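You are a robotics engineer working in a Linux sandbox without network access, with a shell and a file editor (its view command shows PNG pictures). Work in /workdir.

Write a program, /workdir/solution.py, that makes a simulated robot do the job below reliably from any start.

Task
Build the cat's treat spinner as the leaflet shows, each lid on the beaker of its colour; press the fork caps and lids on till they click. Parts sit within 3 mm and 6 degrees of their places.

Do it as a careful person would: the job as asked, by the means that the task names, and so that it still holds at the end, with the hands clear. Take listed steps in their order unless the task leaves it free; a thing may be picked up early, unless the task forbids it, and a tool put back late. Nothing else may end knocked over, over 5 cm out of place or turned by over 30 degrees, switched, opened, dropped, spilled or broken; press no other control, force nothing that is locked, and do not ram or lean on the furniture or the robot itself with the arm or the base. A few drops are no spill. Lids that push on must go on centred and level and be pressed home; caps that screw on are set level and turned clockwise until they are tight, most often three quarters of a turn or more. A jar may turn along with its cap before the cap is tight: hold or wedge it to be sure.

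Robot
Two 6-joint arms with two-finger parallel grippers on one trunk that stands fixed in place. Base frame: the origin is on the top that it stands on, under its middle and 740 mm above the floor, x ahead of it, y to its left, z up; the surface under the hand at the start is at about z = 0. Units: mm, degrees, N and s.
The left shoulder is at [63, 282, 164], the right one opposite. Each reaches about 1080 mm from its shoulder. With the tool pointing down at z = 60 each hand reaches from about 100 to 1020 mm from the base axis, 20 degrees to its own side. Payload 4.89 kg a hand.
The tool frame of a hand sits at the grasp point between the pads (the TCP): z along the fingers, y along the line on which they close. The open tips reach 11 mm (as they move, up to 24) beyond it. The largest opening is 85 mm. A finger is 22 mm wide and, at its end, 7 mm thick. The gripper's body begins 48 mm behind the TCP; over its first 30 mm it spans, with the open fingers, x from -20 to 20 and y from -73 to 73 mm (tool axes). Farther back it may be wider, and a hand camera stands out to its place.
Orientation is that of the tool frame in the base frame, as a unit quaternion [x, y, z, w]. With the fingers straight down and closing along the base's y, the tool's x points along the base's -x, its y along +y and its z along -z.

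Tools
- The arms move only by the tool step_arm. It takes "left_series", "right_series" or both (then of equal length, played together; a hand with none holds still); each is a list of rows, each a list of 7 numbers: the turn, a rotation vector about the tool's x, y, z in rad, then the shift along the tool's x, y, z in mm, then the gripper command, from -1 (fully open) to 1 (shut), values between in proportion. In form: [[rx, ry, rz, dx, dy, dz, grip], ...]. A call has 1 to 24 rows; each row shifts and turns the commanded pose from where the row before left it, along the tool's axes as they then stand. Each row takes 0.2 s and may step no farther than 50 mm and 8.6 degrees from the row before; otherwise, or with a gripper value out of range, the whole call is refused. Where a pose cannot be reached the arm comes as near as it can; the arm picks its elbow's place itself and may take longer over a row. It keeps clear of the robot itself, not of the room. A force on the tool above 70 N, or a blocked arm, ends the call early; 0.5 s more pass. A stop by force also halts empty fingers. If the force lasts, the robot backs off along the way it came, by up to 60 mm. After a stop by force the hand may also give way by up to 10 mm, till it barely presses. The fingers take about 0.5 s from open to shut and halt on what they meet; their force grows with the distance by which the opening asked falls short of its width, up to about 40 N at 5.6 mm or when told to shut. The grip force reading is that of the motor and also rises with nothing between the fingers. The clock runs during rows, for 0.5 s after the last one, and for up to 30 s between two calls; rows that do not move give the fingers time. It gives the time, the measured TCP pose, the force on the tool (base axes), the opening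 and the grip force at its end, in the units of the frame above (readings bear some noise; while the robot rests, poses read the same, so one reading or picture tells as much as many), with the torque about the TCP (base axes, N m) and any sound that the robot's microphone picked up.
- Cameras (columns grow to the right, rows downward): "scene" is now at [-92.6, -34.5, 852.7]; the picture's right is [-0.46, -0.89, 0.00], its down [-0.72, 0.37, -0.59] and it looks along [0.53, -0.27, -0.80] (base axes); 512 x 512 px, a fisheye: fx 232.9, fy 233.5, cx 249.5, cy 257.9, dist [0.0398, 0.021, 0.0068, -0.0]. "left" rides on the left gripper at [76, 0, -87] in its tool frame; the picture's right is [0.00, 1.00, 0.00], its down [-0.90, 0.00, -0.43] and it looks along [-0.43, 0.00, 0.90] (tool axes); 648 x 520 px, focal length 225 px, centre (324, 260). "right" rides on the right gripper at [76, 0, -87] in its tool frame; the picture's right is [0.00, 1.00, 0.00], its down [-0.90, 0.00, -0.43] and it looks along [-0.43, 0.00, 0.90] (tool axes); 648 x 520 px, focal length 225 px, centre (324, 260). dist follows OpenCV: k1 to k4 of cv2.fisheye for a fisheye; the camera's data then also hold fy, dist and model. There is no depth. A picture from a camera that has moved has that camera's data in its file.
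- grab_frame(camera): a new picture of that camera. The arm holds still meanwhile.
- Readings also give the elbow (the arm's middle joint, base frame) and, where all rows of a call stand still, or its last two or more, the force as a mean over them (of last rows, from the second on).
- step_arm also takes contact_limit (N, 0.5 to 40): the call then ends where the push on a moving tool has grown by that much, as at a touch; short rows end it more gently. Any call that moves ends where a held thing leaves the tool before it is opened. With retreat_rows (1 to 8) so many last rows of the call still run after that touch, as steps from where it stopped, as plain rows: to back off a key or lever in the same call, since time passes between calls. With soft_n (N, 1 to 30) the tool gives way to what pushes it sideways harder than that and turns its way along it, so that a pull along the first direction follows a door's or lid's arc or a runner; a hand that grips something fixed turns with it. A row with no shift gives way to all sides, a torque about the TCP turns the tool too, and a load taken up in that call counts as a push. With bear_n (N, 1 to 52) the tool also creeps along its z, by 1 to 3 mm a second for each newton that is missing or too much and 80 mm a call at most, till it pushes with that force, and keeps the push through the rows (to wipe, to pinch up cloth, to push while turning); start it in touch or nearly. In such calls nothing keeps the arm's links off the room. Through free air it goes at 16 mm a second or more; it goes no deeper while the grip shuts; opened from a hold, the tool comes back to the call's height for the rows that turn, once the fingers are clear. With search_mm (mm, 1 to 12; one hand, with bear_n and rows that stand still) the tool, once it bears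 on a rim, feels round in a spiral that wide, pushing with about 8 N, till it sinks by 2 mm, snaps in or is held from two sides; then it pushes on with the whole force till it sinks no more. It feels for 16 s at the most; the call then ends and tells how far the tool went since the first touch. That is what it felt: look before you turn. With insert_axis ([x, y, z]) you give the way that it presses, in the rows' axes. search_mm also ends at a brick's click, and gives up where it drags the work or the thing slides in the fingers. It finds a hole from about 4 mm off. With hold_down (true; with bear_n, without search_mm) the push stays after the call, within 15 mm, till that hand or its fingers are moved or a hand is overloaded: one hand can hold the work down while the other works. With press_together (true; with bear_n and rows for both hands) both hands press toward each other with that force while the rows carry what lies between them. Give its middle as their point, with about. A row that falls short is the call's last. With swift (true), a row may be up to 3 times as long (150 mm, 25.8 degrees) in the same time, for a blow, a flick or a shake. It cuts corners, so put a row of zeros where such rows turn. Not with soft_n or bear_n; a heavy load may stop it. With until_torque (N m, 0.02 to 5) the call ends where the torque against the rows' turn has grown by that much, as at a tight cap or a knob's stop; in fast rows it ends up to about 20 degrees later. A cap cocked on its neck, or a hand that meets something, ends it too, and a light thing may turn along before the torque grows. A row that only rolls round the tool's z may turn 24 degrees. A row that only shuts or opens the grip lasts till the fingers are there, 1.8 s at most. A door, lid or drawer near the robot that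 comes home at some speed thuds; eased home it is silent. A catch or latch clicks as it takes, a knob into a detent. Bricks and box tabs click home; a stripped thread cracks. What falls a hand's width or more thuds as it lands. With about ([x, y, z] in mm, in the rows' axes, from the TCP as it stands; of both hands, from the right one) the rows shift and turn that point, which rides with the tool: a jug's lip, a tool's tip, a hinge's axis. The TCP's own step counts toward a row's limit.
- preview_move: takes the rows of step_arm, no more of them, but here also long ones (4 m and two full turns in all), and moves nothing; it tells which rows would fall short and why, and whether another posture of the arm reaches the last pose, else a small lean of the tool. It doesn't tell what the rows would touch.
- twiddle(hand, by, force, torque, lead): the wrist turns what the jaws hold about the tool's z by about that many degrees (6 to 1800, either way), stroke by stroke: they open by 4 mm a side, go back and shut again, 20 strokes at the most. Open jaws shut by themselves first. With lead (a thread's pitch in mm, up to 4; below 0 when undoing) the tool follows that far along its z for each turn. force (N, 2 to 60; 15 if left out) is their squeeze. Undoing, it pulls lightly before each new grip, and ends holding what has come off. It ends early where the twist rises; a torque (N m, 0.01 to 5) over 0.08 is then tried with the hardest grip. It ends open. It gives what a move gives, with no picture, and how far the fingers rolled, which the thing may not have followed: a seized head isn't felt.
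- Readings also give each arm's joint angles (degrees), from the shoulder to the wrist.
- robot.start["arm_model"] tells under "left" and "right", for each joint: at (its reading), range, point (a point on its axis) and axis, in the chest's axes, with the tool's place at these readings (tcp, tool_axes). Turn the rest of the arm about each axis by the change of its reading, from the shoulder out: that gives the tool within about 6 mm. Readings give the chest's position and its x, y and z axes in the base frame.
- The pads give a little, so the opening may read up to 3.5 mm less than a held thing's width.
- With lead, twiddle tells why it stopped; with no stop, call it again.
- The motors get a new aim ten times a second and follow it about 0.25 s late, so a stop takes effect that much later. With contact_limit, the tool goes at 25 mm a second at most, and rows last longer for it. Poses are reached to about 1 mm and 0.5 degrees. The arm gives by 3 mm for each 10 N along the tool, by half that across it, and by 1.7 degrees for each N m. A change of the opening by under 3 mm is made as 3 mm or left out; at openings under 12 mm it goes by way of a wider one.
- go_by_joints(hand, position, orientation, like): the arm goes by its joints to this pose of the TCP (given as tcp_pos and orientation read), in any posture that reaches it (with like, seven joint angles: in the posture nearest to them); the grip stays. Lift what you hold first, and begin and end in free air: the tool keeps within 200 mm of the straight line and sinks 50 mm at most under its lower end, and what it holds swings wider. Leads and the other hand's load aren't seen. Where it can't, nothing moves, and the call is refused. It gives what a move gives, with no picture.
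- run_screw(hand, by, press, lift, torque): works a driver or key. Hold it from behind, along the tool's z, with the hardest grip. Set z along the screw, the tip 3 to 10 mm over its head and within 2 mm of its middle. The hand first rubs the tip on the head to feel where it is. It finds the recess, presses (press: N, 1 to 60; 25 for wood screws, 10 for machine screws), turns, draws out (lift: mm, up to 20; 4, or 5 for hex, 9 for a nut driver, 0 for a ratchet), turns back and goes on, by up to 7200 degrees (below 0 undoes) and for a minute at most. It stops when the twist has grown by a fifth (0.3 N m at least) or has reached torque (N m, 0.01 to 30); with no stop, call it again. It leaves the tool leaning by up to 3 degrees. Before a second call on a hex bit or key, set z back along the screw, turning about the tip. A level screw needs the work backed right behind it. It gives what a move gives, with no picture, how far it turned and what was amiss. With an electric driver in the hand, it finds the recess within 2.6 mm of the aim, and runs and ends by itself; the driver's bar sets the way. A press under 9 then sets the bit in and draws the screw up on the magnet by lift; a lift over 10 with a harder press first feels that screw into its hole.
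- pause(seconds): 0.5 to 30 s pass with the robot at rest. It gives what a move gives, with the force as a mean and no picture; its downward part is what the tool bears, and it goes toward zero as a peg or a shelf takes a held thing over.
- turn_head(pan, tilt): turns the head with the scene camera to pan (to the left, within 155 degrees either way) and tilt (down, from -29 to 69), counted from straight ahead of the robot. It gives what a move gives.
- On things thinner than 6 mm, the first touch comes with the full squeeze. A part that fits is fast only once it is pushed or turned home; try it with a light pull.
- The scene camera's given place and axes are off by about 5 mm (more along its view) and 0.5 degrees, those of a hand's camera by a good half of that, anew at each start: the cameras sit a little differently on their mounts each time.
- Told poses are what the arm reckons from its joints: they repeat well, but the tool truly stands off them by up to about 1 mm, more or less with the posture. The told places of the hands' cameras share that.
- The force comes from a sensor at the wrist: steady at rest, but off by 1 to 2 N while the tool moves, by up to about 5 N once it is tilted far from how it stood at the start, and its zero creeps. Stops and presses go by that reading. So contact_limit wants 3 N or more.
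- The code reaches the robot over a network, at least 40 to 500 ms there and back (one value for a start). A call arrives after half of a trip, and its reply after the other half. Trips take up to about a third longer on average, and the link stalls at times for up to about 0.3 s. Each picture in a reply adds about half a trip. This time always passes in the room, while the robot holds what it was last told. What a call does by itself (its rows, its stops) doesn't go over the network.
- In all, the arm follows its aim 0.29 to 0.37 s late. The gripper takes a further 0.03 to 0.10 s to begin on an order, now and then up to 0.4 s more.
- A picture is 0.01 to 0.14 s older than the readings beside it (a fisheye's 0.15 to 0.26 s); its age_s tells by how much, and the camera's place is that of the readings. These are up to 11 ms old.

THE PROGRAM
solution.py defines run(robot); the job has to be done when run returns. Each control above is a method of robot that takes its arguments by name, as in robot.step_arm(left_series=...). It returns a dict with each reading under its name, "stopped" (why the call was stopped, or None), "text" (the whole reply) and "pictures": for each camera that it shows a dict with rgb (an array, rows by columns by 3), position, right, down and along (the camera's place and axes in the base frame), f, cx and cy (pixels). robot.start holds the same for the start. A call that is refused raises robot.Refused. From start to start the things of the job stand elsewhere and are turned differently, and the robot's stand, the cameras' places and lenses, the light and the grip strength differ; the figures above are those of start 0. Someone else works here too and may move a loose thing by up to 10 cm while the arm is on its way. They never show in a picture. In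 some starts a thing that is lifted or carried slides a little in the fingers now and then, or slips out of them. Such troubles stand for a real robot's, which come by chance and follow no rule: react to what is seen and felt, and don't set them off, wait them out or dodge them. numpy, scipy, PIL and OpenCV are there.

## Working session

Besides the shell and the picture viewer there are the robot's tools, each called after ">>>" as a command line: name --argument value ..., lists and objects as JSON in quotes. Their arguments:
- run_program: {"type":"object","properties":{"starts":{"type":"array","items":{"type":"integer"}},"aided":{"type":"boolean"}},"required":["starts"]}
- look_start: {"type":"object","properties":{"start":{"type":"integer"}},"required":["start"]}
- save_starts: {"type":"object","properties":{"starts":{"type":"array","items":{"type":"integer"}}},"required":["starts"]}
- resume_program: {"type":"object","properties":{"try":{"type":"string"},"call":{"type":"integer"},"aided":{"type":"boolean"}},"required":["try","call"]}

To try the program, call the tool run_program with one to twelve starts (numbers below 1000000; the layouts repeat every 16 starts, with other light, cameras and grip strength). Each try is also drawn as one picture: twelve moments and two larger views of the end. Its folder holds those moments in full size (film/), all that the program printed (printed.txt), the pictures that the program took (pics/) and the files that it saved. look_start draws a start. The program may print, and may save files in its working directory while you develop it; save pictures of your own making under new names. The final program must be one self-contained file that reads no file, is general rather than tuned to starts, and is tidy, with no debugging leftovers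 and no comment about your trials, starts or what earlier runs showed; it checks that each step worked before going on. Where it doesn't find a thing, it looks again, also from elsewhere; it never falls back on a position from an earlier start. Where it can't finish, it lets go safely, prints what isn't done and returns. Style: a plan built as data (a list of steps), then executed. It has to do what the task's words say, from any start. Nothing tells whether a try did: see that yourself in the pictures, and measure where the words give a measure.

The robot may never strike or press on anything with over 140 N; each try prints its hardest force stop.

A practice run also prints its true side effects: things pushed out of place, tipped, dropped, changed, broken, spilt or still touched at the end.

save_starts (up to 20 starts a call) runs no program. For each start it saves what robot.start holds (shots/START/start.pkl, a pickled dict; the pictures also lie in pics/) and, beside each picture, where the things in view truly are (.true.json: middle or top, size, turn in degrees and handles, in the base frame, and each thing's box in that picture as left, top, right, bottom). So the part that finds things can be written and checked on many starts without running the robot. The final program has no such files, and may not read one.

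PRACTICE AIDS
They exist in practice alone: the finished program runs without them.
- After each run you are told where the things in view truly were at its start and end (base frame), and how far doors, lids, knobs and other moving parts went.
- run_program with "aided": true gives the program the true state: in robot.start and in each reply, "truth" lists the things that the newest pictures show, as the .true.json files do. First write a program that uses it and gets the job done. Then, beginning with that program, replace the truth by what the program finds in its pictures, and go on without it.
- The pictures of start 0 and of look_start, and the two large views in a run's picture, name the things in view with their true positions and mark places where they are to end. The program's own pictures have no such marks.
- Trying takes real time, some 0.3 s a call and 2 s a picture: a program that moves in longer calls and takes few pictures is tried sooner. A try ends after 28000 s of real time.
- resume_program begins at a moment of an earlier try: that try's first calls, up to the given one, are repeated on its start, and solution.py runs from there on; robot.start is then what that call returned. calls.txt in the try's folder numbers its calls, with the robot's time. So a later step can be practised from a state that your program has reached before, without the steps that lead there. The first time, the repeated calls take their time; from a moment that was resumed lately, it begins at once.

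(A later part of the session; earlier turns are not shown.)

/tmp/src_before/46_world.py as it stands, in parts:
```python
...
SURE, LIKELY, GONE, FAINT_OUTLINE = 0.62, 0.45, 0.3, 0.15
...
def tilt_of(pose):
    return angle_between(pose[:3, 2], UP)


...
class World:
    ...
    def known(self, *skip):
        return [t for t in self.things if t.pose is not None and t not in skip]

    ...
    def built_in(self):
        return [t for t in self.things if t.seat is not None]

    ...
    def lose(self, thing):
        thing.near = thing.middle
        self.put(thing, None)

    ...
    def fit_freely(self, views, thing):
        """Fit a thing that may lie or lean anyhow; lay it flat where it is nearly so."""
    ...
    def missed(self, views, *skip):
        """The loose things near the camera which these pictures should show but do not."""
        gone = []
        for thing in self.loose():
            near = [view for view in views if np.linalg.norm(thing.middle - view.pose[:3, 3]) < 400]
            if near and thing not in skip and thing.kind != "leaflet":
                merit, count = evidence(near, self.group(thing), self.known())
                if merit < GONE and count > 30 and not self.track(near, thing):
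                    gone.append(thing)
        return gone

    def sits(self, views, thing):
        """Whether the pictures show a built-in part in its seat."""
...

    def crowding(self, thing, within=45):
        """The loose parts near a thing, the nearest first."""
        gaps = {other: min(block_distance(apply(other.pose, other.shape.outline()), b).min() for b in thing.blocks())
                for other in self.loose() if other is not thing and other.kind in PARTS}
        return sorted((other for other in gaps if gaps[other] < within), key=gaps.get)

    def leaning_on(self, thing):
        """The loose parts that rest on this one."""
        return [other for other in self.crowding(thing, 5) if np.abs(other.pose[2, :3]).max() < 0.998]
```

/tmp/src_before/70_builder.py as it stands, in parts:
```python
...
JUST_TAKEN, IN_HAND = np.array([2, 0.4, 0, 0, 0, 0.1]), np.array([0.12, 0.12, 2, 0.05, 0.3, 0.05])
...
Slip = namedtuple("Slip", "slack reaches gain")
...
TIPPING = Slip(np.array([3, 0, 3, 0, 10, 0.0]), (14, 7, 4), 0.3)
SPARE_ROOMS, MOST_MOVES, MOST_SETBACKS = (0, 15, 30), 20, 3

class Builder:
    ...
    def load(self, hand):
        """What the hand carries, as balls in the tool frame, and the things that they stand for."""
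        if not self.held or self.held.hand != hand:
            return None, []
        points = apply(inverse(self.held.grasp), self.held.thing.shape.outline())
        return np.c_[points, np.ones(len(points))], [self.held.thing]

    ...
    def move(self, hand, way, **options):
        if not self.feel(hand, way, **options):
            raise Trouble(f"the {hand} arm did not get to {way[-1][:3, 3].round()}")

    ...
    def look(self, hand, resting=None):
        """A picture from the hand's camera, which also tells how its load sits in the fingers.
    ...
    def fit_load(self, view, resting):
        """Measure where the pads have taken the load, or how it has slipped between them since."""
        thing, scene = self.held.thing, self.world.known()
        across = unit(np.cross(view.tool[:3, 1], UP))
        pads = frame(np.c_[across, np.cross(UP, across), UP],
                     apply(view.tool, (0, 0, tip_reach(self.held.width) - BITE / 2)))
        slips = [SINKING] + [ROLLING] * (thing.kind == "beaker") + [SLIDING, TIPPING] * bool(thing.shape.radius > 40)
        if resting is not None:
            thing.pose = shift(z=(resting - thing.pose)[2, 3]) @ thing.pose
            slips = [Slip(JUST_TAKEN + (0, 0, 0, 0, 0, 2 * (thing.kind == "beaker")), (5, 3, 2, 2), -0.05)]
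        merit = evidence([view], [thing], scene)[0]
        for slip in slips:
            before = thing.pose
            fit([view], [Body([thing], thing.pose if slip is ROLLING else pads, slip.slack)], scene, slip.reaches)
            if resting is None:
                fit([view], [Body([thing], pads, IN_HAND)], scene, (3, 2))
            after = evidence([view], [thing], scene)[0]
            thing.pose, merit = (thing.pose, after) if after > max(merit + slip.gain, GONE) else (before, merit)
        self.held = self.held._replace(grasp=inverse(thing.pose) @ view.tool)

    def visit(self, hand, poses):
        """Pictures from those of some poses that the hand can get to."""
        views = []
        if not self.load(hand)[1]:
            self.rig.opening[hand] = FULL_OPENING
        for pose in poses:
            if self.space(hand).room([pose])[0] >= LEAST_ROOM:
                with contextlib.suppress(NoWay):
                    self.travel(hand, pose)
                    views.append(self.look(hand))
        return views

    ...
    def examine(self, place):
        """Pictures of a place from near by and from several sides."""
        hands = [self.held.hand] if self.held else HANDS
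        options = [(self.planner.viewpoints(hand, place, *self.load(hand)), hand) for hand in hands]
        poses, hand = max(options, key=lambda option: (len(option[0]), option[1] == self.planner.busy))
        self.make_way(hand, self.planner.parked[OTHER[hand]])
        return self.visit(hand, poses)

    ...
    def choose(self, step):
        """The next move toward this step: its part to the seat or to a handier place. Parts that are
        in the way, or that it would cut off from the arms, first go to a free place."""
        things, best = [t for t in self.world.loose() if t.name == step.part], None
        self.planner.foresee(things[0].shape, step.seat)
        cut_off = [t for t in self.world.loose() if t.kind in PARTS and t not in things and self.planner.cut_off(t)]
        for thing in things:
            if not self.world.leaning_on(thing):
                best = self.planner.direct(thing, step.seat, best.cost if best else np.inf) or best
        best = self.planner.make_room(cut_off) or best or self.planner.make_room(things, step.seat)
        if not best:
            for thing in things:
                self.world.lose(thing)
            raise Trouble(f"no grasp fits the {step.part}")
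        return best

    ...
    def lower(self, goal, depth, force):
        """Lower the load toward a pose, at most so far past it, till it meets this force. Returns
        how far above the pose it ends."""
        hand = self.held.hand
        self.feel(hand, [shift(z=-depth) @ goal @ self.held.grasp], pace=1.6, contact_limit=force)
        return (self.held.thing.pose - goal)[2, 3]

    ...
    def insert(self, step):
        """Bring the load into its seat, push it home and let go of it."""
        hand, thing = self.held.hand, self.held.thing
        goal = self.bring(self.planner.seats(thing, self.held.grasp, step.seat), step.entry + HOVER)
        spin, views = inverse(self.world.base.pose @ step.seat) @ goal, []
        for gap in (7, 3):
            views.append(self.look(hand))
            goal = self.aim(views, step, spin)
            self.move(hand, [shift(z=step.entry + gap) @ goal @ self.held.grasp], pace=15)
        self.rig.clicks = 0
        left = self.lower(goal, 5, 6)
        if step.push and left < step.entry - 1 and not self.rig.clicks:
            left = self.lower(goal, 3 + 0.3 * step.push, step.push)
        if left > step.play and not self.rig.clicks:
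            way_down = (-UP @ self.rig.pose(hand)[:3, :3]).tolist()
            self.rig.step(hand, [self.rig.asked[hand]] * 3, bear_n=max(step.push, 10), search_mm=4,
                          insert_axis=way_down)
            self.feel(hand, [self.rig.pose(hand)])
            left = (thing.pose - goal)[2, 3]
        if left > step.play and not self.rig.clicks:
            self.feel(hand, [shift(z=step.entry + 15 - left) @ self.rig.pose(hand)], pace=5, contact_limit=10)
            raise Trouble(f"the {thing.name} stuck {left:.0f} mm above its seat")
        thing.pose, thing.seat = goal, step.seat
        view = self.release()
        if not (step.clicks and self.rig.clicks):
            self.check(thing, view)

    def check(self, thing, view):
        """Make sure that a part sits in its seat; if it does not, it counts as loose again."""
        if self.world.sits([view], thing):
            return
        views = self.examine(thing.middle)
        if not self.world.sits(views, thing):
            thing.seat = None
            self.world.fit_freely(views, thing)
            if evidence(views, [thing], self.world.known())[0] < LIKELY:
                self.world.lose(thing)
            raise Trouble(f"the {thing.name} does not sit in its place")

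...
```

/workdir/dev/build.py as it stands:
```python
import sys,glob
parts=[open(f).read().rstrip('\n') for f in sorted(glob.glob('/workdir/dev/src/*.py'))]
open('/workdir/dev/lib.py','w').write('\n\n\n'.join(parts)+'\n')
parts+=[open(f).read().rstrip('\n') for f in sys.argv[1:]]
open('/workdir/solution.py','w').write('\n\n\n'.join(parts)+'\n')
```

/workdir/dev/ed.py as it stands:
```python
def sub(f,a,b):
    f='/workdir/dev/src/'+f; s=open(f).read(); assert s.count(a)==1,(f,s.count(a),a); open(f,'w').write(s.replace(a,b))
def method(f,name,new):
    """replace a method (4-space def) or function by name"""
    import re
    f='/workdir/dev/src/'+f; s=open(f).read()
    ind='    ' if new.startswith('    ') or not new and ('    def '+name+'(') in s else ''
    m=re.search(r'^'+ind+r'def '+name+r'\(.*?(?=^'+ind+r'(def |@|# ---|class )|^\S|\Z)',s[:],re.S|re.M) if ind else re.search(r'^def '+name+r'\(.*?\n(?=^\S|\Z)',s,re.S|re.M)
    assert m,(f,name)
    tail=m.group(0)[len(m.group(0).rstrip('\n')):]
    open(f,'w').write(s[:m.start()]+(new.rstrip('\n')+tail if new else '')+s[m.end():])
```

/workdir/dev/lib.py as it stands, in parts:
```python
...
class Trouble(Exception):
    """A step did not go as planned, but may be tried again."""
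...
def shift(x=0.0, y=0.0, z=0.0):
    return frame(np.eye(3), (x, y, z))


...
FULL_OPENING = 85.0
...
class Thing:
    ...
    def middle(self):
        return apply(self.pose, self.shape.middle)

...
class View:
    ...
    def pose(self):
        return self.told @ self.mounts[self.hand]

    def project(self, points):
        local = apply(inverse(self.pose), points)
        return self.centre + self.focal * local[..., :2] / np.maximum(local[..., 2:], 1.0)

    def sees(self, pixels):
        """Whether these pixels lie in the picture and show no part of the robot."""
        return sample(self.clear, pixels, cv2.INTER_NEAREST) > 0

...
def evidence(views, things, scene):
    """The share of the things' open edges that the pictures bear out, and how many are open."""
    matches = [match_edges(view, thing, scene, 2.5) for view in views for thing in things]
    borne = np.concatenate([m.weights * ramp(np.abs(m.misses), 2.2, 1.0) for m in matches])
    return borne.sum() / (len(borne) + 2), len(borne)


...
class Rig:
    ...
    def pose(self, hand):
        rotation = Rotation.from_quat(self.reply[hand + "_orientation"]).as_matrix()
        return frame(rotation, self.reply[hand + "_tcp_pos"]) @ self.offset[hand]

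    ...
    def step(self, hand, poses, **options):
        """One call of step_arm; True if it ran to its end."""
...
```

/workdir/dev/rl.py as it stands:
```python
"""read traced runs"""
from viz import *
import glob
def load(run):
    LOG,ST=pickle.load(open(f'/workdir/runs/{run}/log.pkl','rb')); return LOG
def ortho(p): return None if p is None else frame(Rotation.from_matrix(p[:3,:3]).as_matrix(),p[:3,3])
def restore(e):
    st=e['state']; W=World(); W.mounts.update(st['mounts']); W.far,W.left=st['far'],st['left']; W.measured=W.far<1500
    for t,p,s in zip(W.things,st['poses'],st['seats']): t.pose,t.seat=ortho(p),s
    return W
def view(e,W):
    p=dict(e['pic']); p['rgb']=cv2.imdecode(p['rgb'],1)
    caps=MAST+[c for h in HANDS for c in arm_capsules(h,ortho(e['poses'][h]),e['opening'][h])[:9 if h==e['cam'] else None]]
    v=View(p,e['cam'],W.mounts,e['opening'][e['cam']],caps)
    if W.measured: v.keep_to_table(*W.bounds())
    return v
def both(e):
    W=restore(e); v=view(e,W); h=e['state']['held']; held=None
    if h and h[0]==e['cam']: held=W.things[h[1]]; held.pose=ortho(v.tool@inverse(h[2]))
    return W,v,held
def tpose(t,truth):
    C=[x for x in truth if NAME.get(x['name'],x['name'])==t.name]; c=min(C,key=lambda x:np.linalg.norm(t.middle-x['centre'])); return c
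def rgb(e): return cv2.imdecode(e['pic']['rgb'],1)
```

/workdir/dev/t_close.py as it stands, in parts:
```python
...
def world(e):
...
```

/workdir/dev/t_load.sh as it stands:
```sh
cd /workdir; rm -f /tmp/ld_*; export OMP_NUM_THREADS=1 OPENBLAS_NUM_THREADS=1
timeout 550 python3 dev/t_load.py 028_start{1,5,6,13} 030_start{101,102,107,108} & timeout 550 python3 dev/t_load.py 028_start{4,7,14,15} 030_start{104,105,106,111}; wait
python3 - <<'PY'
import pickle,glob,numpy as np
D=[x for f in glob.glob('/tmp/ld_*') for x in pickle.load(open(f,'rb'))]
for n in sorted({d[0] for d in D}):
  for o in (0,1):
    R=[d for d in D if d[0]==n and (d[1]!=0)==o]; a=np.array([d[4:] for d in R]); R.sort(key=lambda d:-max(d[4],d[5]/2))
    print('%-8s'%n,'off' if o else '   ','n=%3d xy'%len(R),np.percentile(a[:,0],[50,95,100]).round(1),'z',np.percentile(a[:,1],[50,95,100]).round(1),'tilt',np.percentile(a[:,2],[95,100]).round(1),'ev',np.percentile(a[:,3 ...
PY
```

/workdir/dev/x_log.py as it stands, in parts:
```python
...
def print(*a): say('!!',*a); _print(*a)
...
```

```bash
cd /workdir; awk '/^STEP cap call 518/{n=1} /^STEP red lid/{n=0} n' runs/030_start107/trace.txt | grep -v "aim base" | cut -c1-170; awk '/^STEP upright call 238/{n=1} /^STEP upright call 282/{n=0} n' runs/030_start107/trace.txt | cut -c1-170
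```

```text
STEP cap call 518 pic 160 t=957
 take cap [492.8, 147.5, 12.2] left cost 4.5 tilt 49/44 park (-25, 360, 400) 
!! cap: things are not as they were round the cap
 examine [492.8, 147.5, 12.2] pic 161 call 522
 take cap [493.0, 148.1, 11.8] left cost 7.9 tilt 44/44 park (-25, 360, 400) 
!! cap: things are not as they were round the cap
 examine [492.4, 148.8, 11.8] pic 167 call 537
 take cap [492.7, 148.1, 11.8] left cost 6.3 tilt 45/45 park (-25, 360, 400) 
   ref  173 [0.2, -0.0, 0.2, -0.0, 0.0, -0.0] ev 0.46/24 ([-0.0, 1.2, -0.3], -83.2, 90.1, 90)
   took: moved [0.0, 0.8] w 37.2
   load 174 [-0.0, -0.0, -0.8, -0.0, 0.0, 0.0] ev 0.65/21 ([-0.2, -0.9, -0.2], -0.2, 0.5, 179)
   load 175 [-0.0, -0.0, 1.0, 0.0, 0.0, -0.0] ev 0.67/18 ([0.1, -0.7, 1.0], -0.1, 0.3, 180)
    . 568 [('contact_limit', 6)] touch  F [0.3, 2.2, 3.2] w 37.2 
   lower 6 -> [-0.2, 0.2, 6.3] clicks 0
!! cap: the cap stuck 6 mm above its seat
   load 176 [-0.0, -0.0, -0.8, -0.0, 0.0, 0.0] ev 0.82/20 ([-0.6, -0.4, 0.0], 0.7, 0.2, 179)
   load 177 [-0.0, -0.0, 0.8, 0.0, 0.0, -0.0] ev 0.64/18 ([-0.2, -0.4, 0.9], 0.7, 0.2, 180)
    . 579 [('contact_limit', 6)] touch  F [0.1, 3.3, 2.8] w 37.2 
   lower 6 -> [0.4, -0.2, 6.3] clicks 0
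!! cap: the cap stuck 6 mm above its seat
   load 178 [-0.0, -0.0, -0.8, -0.0, 0.1, 0.0] ev 0.79/21 ([-0.1, -1.0, -0.4], -0.0, 0.3, 180)
   load 179 [-0.0, -0.0, 0.9, 0.0, 0.0, -0.0] ev 0.73/18 ([0.3, -0.5, -0.0], 0.5, 0.3, 179)
    . 590 [('contact_limit', 6)] touch  F [-0.2, 3.2, 2.5] w 37.2 
   lower 6 -> [0.3, -0.2, 6.6] clicks 0
!! cap: the cap stuck 7 mm above its seat
   load 180 [-0.0, 0.0, -0.5, 0.0, 0.1, 0.0] ev 0.87/24 ([0.5, 0.5, -0.4], 0.0, 0.1, 179)
    . 601 [('contact_limit', 4)] touch  F [-0.2, -4.4, -0.2] w 37.2 
   lower 4 -> [0.6, -0.0, 0.2] clicks 0
   released 
 examine [442.0, -174.0, 8.5] pic 182 call 604
 take cap [443.0, -174.1, 8.5] left cost 16.0 tilt 45/135 park (-25, 360, 400) relay [437.8, -181.4, 11.8]
   ref  188 [-2.4, 0.0, 0.2, -0.0, -0.0, -0.0] ev 0.91/24 ([0.0, -0.8, -0.5], 2.6, 179.9, 180)
   took: moved [-1.5, 0.1] w 37.6
   load 189 [-1.4, -0.0, 0.0, -0.0, 0.1, 0.0] ev 0.82/24 ([0.6, -1.2, -1.8], -79.7, 90.2, 90)
    . 634 [('contact_limit', 4)] touch  F [-1.5, 3.2, 1.4] w 37.2 
   lower 4 -> [-0.1, -0.0, -0.8] clicks 0
   released ([-0.1, -1.0, -1.1], 0.5, 90.2, 90)
 take cap [441.6, -174.4, 11.8] left cost 4.2 tilt 45/45 park (-25, 360, 400) 
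   ref  193 [-0.1, -0.0, -2.2, -0.0, 0.0, -0.0] ev 0.67/27 ([-0.6, -1.3, -1.2], -41.2, 89.7, 90)
   took: moved [-1.2, -3.7] w 37.6
   load 194 [0.1, 0.0, -3.3, 0.0, -0.1, 0.0] ev 0.79/30 ([-0.2, 0.4, -4.4], -0.6, 0.2, 2)
   load 195 [0.1, 0.0, 0.1, 0.0, -0.1, 0.0] ev 0.76/30 ([0.1, 0.2, -4.5], -0.0, 0.3, 2)
   lower 6 -> [0.0, 0.2, -2.8] clicks 0
   lower 24 -> [0.2, -0.2, -3.8] clicks 0
   released ([-0.0, -0.8, -1.7], -0.2, 0.1, 0)
   sits cap [-0.2, -0.1, -0.1, -0.1, 0.1, -0.4] ev 0.77/48
   PRESS
    * 668 [('contact_limit', 25)] touch snap F [-1.0, -0.1, 0.7] w 12.2 
STEP upright call 238 pic 89 t=476
 examine [462.3, 305.5, 8.5] pic 89 call 238
 take upright [220.9, 439.6, 56.5] left cost 3.0 tilt 14/14 park (0, 360, 400) 
   ref  95 [0.4, -0.4, 0.2, -0.0, 0.0, 0.0] ev 0.53/18 ([-1.7, 0.4, -0.5], 0.2, 0.1, 0)
   took: moved [-1.4, 0.7] w 17.9
   load 96 [0.0, 0.0, 5.5, 0.0, 0.0, -0.0] ev 0.82/18 ([-1.5, -0.6, 7.1], 0.0, 0.3, 3)
   aim base [0.4, -0.1, -0.0, 0.0, -0.1, -0.0] ev 0.93/360 host [0.0, -0.0] ([0.1, -1.0, -0.2], -0.1, 0.1, 0)
   load 97 [-0.0, 0.0, -0.0, 0.0, 0.0, -0.0] ev 0.82/20 ([-1.2, -0.4, 6.6], 0.0, 0.3, 3)
   aim base [0.0, -0.1, -0.1, 0.0, -0.0, 0.0] ev 0.88/320 host [0.0, -0.0] ([-0.0, -1.1, -0.4], -0.1, 0.1, 0)
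    . 265 [('contact_limit', 6)] touch  F [-1.3, -0.1, 0.0] w 17.9 
   lower 6 -> [1.1, 0.3, 23.9] clicks 0
    * 266 [('bear_n', 14), ('search_mm', 4)] stopped in row 3 (left hand): it sank and bears again, or is held from two sides; the commanded pose is now the measured one 
!! upright: the upright stuck 7 mm above its seat
   load 98 [-0.0, 0.0, -1.1, 0.0, 0.0, -0.0] ev 0.78/18 ([-0.6, -0.9, 5.9], -0.2, 0.2, 2)
   aim base [-0.1, 0.2, -0.0, -0.1, 0.0, 0.0] ev 0.95/355 host [0.0, 0.0] ([0.2, -0.9, -0.4], -0.1, 0.1, 0)
   load 99 [-0.0, 0.0, -0.6, 0.0, 0.0, -0.0] ev 0.81/20 ([-0.4, -1.0, 4.9], -0.2, 0.2, 2)
   aim base [0.1, -0.1, 0.1, 0.1, -0.0, -0.0] ev 0.89/321 host [0.0, 0.0] ([0.1, -1.0, -0.2], -0.1, 0.1, 0)
    . 277 [('contact_limit', 6)] touch  F [-1.1, 0.6, 0.2] w 17.9 
   lower 6 -> [0.0, -0.5, 22.4] clicks 0
    * 278 [('bear_n', 14), ('search_mm', 4)] stopped in row 3 (left hand): it sank and bears again, or is held from two sides; the commanded pose is now the measured one 
   released ([-0.1, -0.1, -0.1], -0.1, 0.1, 0)
   sits upright [0.1, 0.7, 0.5, 0.8, 0.1, -0.2] ev 0.80/39
```

```bash
cd /workdir; cat > /tmp/e7.py <<'EOF'
import sys; sys.path.insert(0,'/workdir/dev')
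from ed import *
sub('70_builder.py','''            slips = [Slip(JUST_TAKEN + (0, 0, 0, 0, 0, 2 * (thing.kind == "beaker")), (5, 3, 2, 2), -0.05)]
''','''            slack = JUST_TAKEN + (0, 0, 0, 0, 0, 2 * (thing.kind == "beaker"))
            slips = [Slip(slack, (5, 3, 2, 2), -0.05), Slip(slack, (14, 7, 4, 2, 2), 0.1)]
''')
EOF
python3 /tmp/e7.py; python3 dev/build.py; bash dev/t_load.sh
```

```text
beaker       n= 53 xy [1.1 2.1 2.9] z [0.3 0.8 1.4] tilt [0.8 4.9] ev [0.41 0.62 0.8 ] 7:72 13:71 13:65
beaker   off n=106 xy [1.1 2.1 2.9] z [0.4 0.9 1.5] tilt [0.8 4.9] ev [0.4  0.62 0.8 ] 7:72 7:72 13:71
cap          n= 66 xy [0.9 1.7 2.2] z [0.5 2.3 4.5] tilt [  0.8 179.7] ev [0.41 0.56 0.78] 107:196 102:91 107:153
cap      off n=132 xy [0.9 1.7 2.2] z [0.5 2.5 4.6] tilt [  0.8 179.7] ev [0.41 0.55 0.78] 107:196 102:91 107:196
lid          n= 42 xy [1.1 2.2 2.4] z [0.4 4.3 5.2] tilt [ 0.8 42.9] ev [0.52 0.61 0.87] 5:124 13:118 15:100
lid      off n= 84 xy [1.1 2.2 5.5] z [0.4 4.2 6.8] tilt [ 0.8 42.9] ev [0.52 0.64 0.86] 5:124 5:124 13:118
trough       n= 16 xy [1.  1.9 2. ] z [0.3 1.5 1.5] tilt [0.8 0.9] ev [0.69 0.7  0.86] 13:29 6:19 107:27
trough   off n= 32 xy [1.6 4.7 4.9] z [0.5 2.3 4.8] tilt [0.8 1. ] ev [0.38 0.63 0.79] 4:19 106:19 7:19
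upright      n= 70 xy [1.  1.9 3.2] z [0.4 2.7 6.7] tilt [0.8 2.7] ev [0.58 0.68 0.84] 107:98 107:110 111:49
upright  off n=140 xy [1.  1.9 3.2] z [0.5 2.7 7. ] tilt [0.8 2.7] ev [0.58 0.66 0.84] 107:98 107:98 107:110
```

```bash
cd /workdir; cat > /tmp/e8.py <<'EOF'
import sys; sys.path.insert(0,'/workdir/dev')
from ed import *
sub('46_world.py','''            near = [view for view in views if np.linalg.norm(thing.middle - view.pose[:3, 3]) < 400]
''','''            near = [view for view in views if np.linalg.norm(thing.middle - view.pose[:3, 3]) < 400
                    and view.sees(view.project(thing.middle[None]))[0]]
''')
sub('46_world.py','''    def crowding(self''','''    def unseat(self, views, thing):
        """Count a part as loose again, and find how it lies askew on its seat."""
        seat, thing.seat, fits = thing.pose, None, []
        for x, y in ((0, 0), (4, 0), (-4, 0), (0, 4), (0, -4)):
            thing.pose = seat @ shift(x, y, 4)
            self.fit_freely(views, thing)
            fits.append((evidence(views, [thing], self.known())[0], thing.pose))
        merit, thing.pose = max(fits, key=lambda entry: entry[0])
        if merit < GONE:
            self.lose(thing)

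    def crowding(self''')
method('70_builder.py','check','''    def check(self, thing, view):
        """Make sure that a part sits in its seat; if it does not, it counts as loose again."""
        if not self.world.sits([view], thing):
            views = self.examine(thing.middle)
            if not self.world.sits(views, thing):
                self.world.unseat(views, thing)
                raise Trouble(f"the {thing.name} does not sit in its place")
''')
sub('70_builder.py','''            self.rig.opening[hand] = FULL_OPENING
            self.move(hand, [shift(z=60) @ tool], pace=15)
            self.check(thing, self.look(hand))
            raise''','''            self.world.unseat(self.examine(thing.middle), thing)
            raise''')
sub('70_builder.py','''            if not self.world.leaning_on(thing):
                best''','''            if not self.world.leaning_on(thing) and thing.pose[2, 3] < PERCHED:
                best''')
sub('70_builder.py','''SPARE_ROOMS, MOST_MOVES''','''PERCHED, SPARE_ROOMS, MOST_MOVES''')
sub('70_builder.py','= (0, 15, 30), 20, 3','= 100.0, (0, 15, 30), 20, 3')
sub('70_builder.py','left = self.lower(goal, 3 + 0.3 * step.push, step.push)','left = self.lower(goal, 3 + 0.3 * step.push - min(left, 0), step.push)')
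EOF
python3 /tmp/e8.py; python3 dev/build.py; cat > /tmp/d2.py <<'EOF'
import sys; sys.path.insert(0,'/workdir/dev')
from rl import *
L=load('030_start111')
for a in (130,135):
    W=restore(L[a]); V=[view(e,W) for e in L[a:a+4]]; t=min([t for t in W.built_in() if t.kind=='cap'],key=lambda t:np.linalg.norm(t.middle[:2]-(20,-184)))
    W.unseat(V,t); c=tpose(t,L[a+3]['truth']); print([e['name'] for e in L[a:a+4]],t.middle.round(1),round(tilt_of(t.pose)),evidence(V,[t],W.known()),c['centre'],c['tilt'])
e=load('030_start105')[109]; W,v,h=both(e); print([t.name for t in W.missed([v])])
EOF
python3 /tmp/d2.py
```

```text
['examine', 'examine', 'examine', 'examine'] [  15.5 -183.7  129.1] 19 (np.float64(0.6752961747972146), 117) [16.0, -183.0, 126.0] 23
['examine', 'examine', 'examine', 'examine'] [  15.5 -183.7  126.4] 15 (np.float64(0.683678492382515), 139) [16.0, -183.0, 126.0] 21
[]
```

```bash
cd /workdir && ls dev dev/src && wc -l dev/src/*.py
```

```text
dev:
ba0.py
base0.py
bound.pkl
build.py
cls.py
colstat.py
ed.py
fitcol.py
fitcol2.py
lib.py
mess.sh
rl.py
sheet.py
smoke.py
src
t_arms.py
t_close.py
t_dbg.py
t_dims.py
t_find.py
t_fit.py
t_guess.py
t_load.py
t_load.sh
t_lower.py
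t_marks.py
t_paint.py
t_paint.sh
t_plan.py
t_probe2.py
t_px.py
t_route.py
t_see.py
t_shape.py
t_slide.py
t_surv.py
t_tab.py
t_trough.py
t_wall.py
t_world.py
util.py
viz.py
world0.pkl
world1.pkl
world13.pkl
world15.pkl
world2.pkl
world3.pkl
world4.pkl
world5.pkl
world6.pkl
world7.pkl
world8.pkl
world9.pkl
x_arms.py
x_flip.py
x_log.py
x_m1.py
x_m2.py
x_m3.py
x_mech.py
x_probe2.py
x_survey.py
x_sweep.py

dev/src:
00_head.py
10_geometry.py
20_arm.py
30_shapes.py
40_view.py
42_fit.py
44_find.py
46_world.py
50_rig.py
60_planner.py
70_builder.py
80_plan.py
    27 dev/src/00_head.py
    87 dev/src/10_geometry.py
   237 dev/src/20_arm.py
   206 dev/src/30_shapes.py
   135 dev/src/40_view.py
   142 dev/src/42_fit.py
    49 dev/src/44_find.py
   256 dev/src/46_world.py
    75 dev/src/50_rig.py
   284 dev/src/60_planner.py
   417 dev/src/70_builder.py
    38 dev/src/80_plan.py
  1953 total
```

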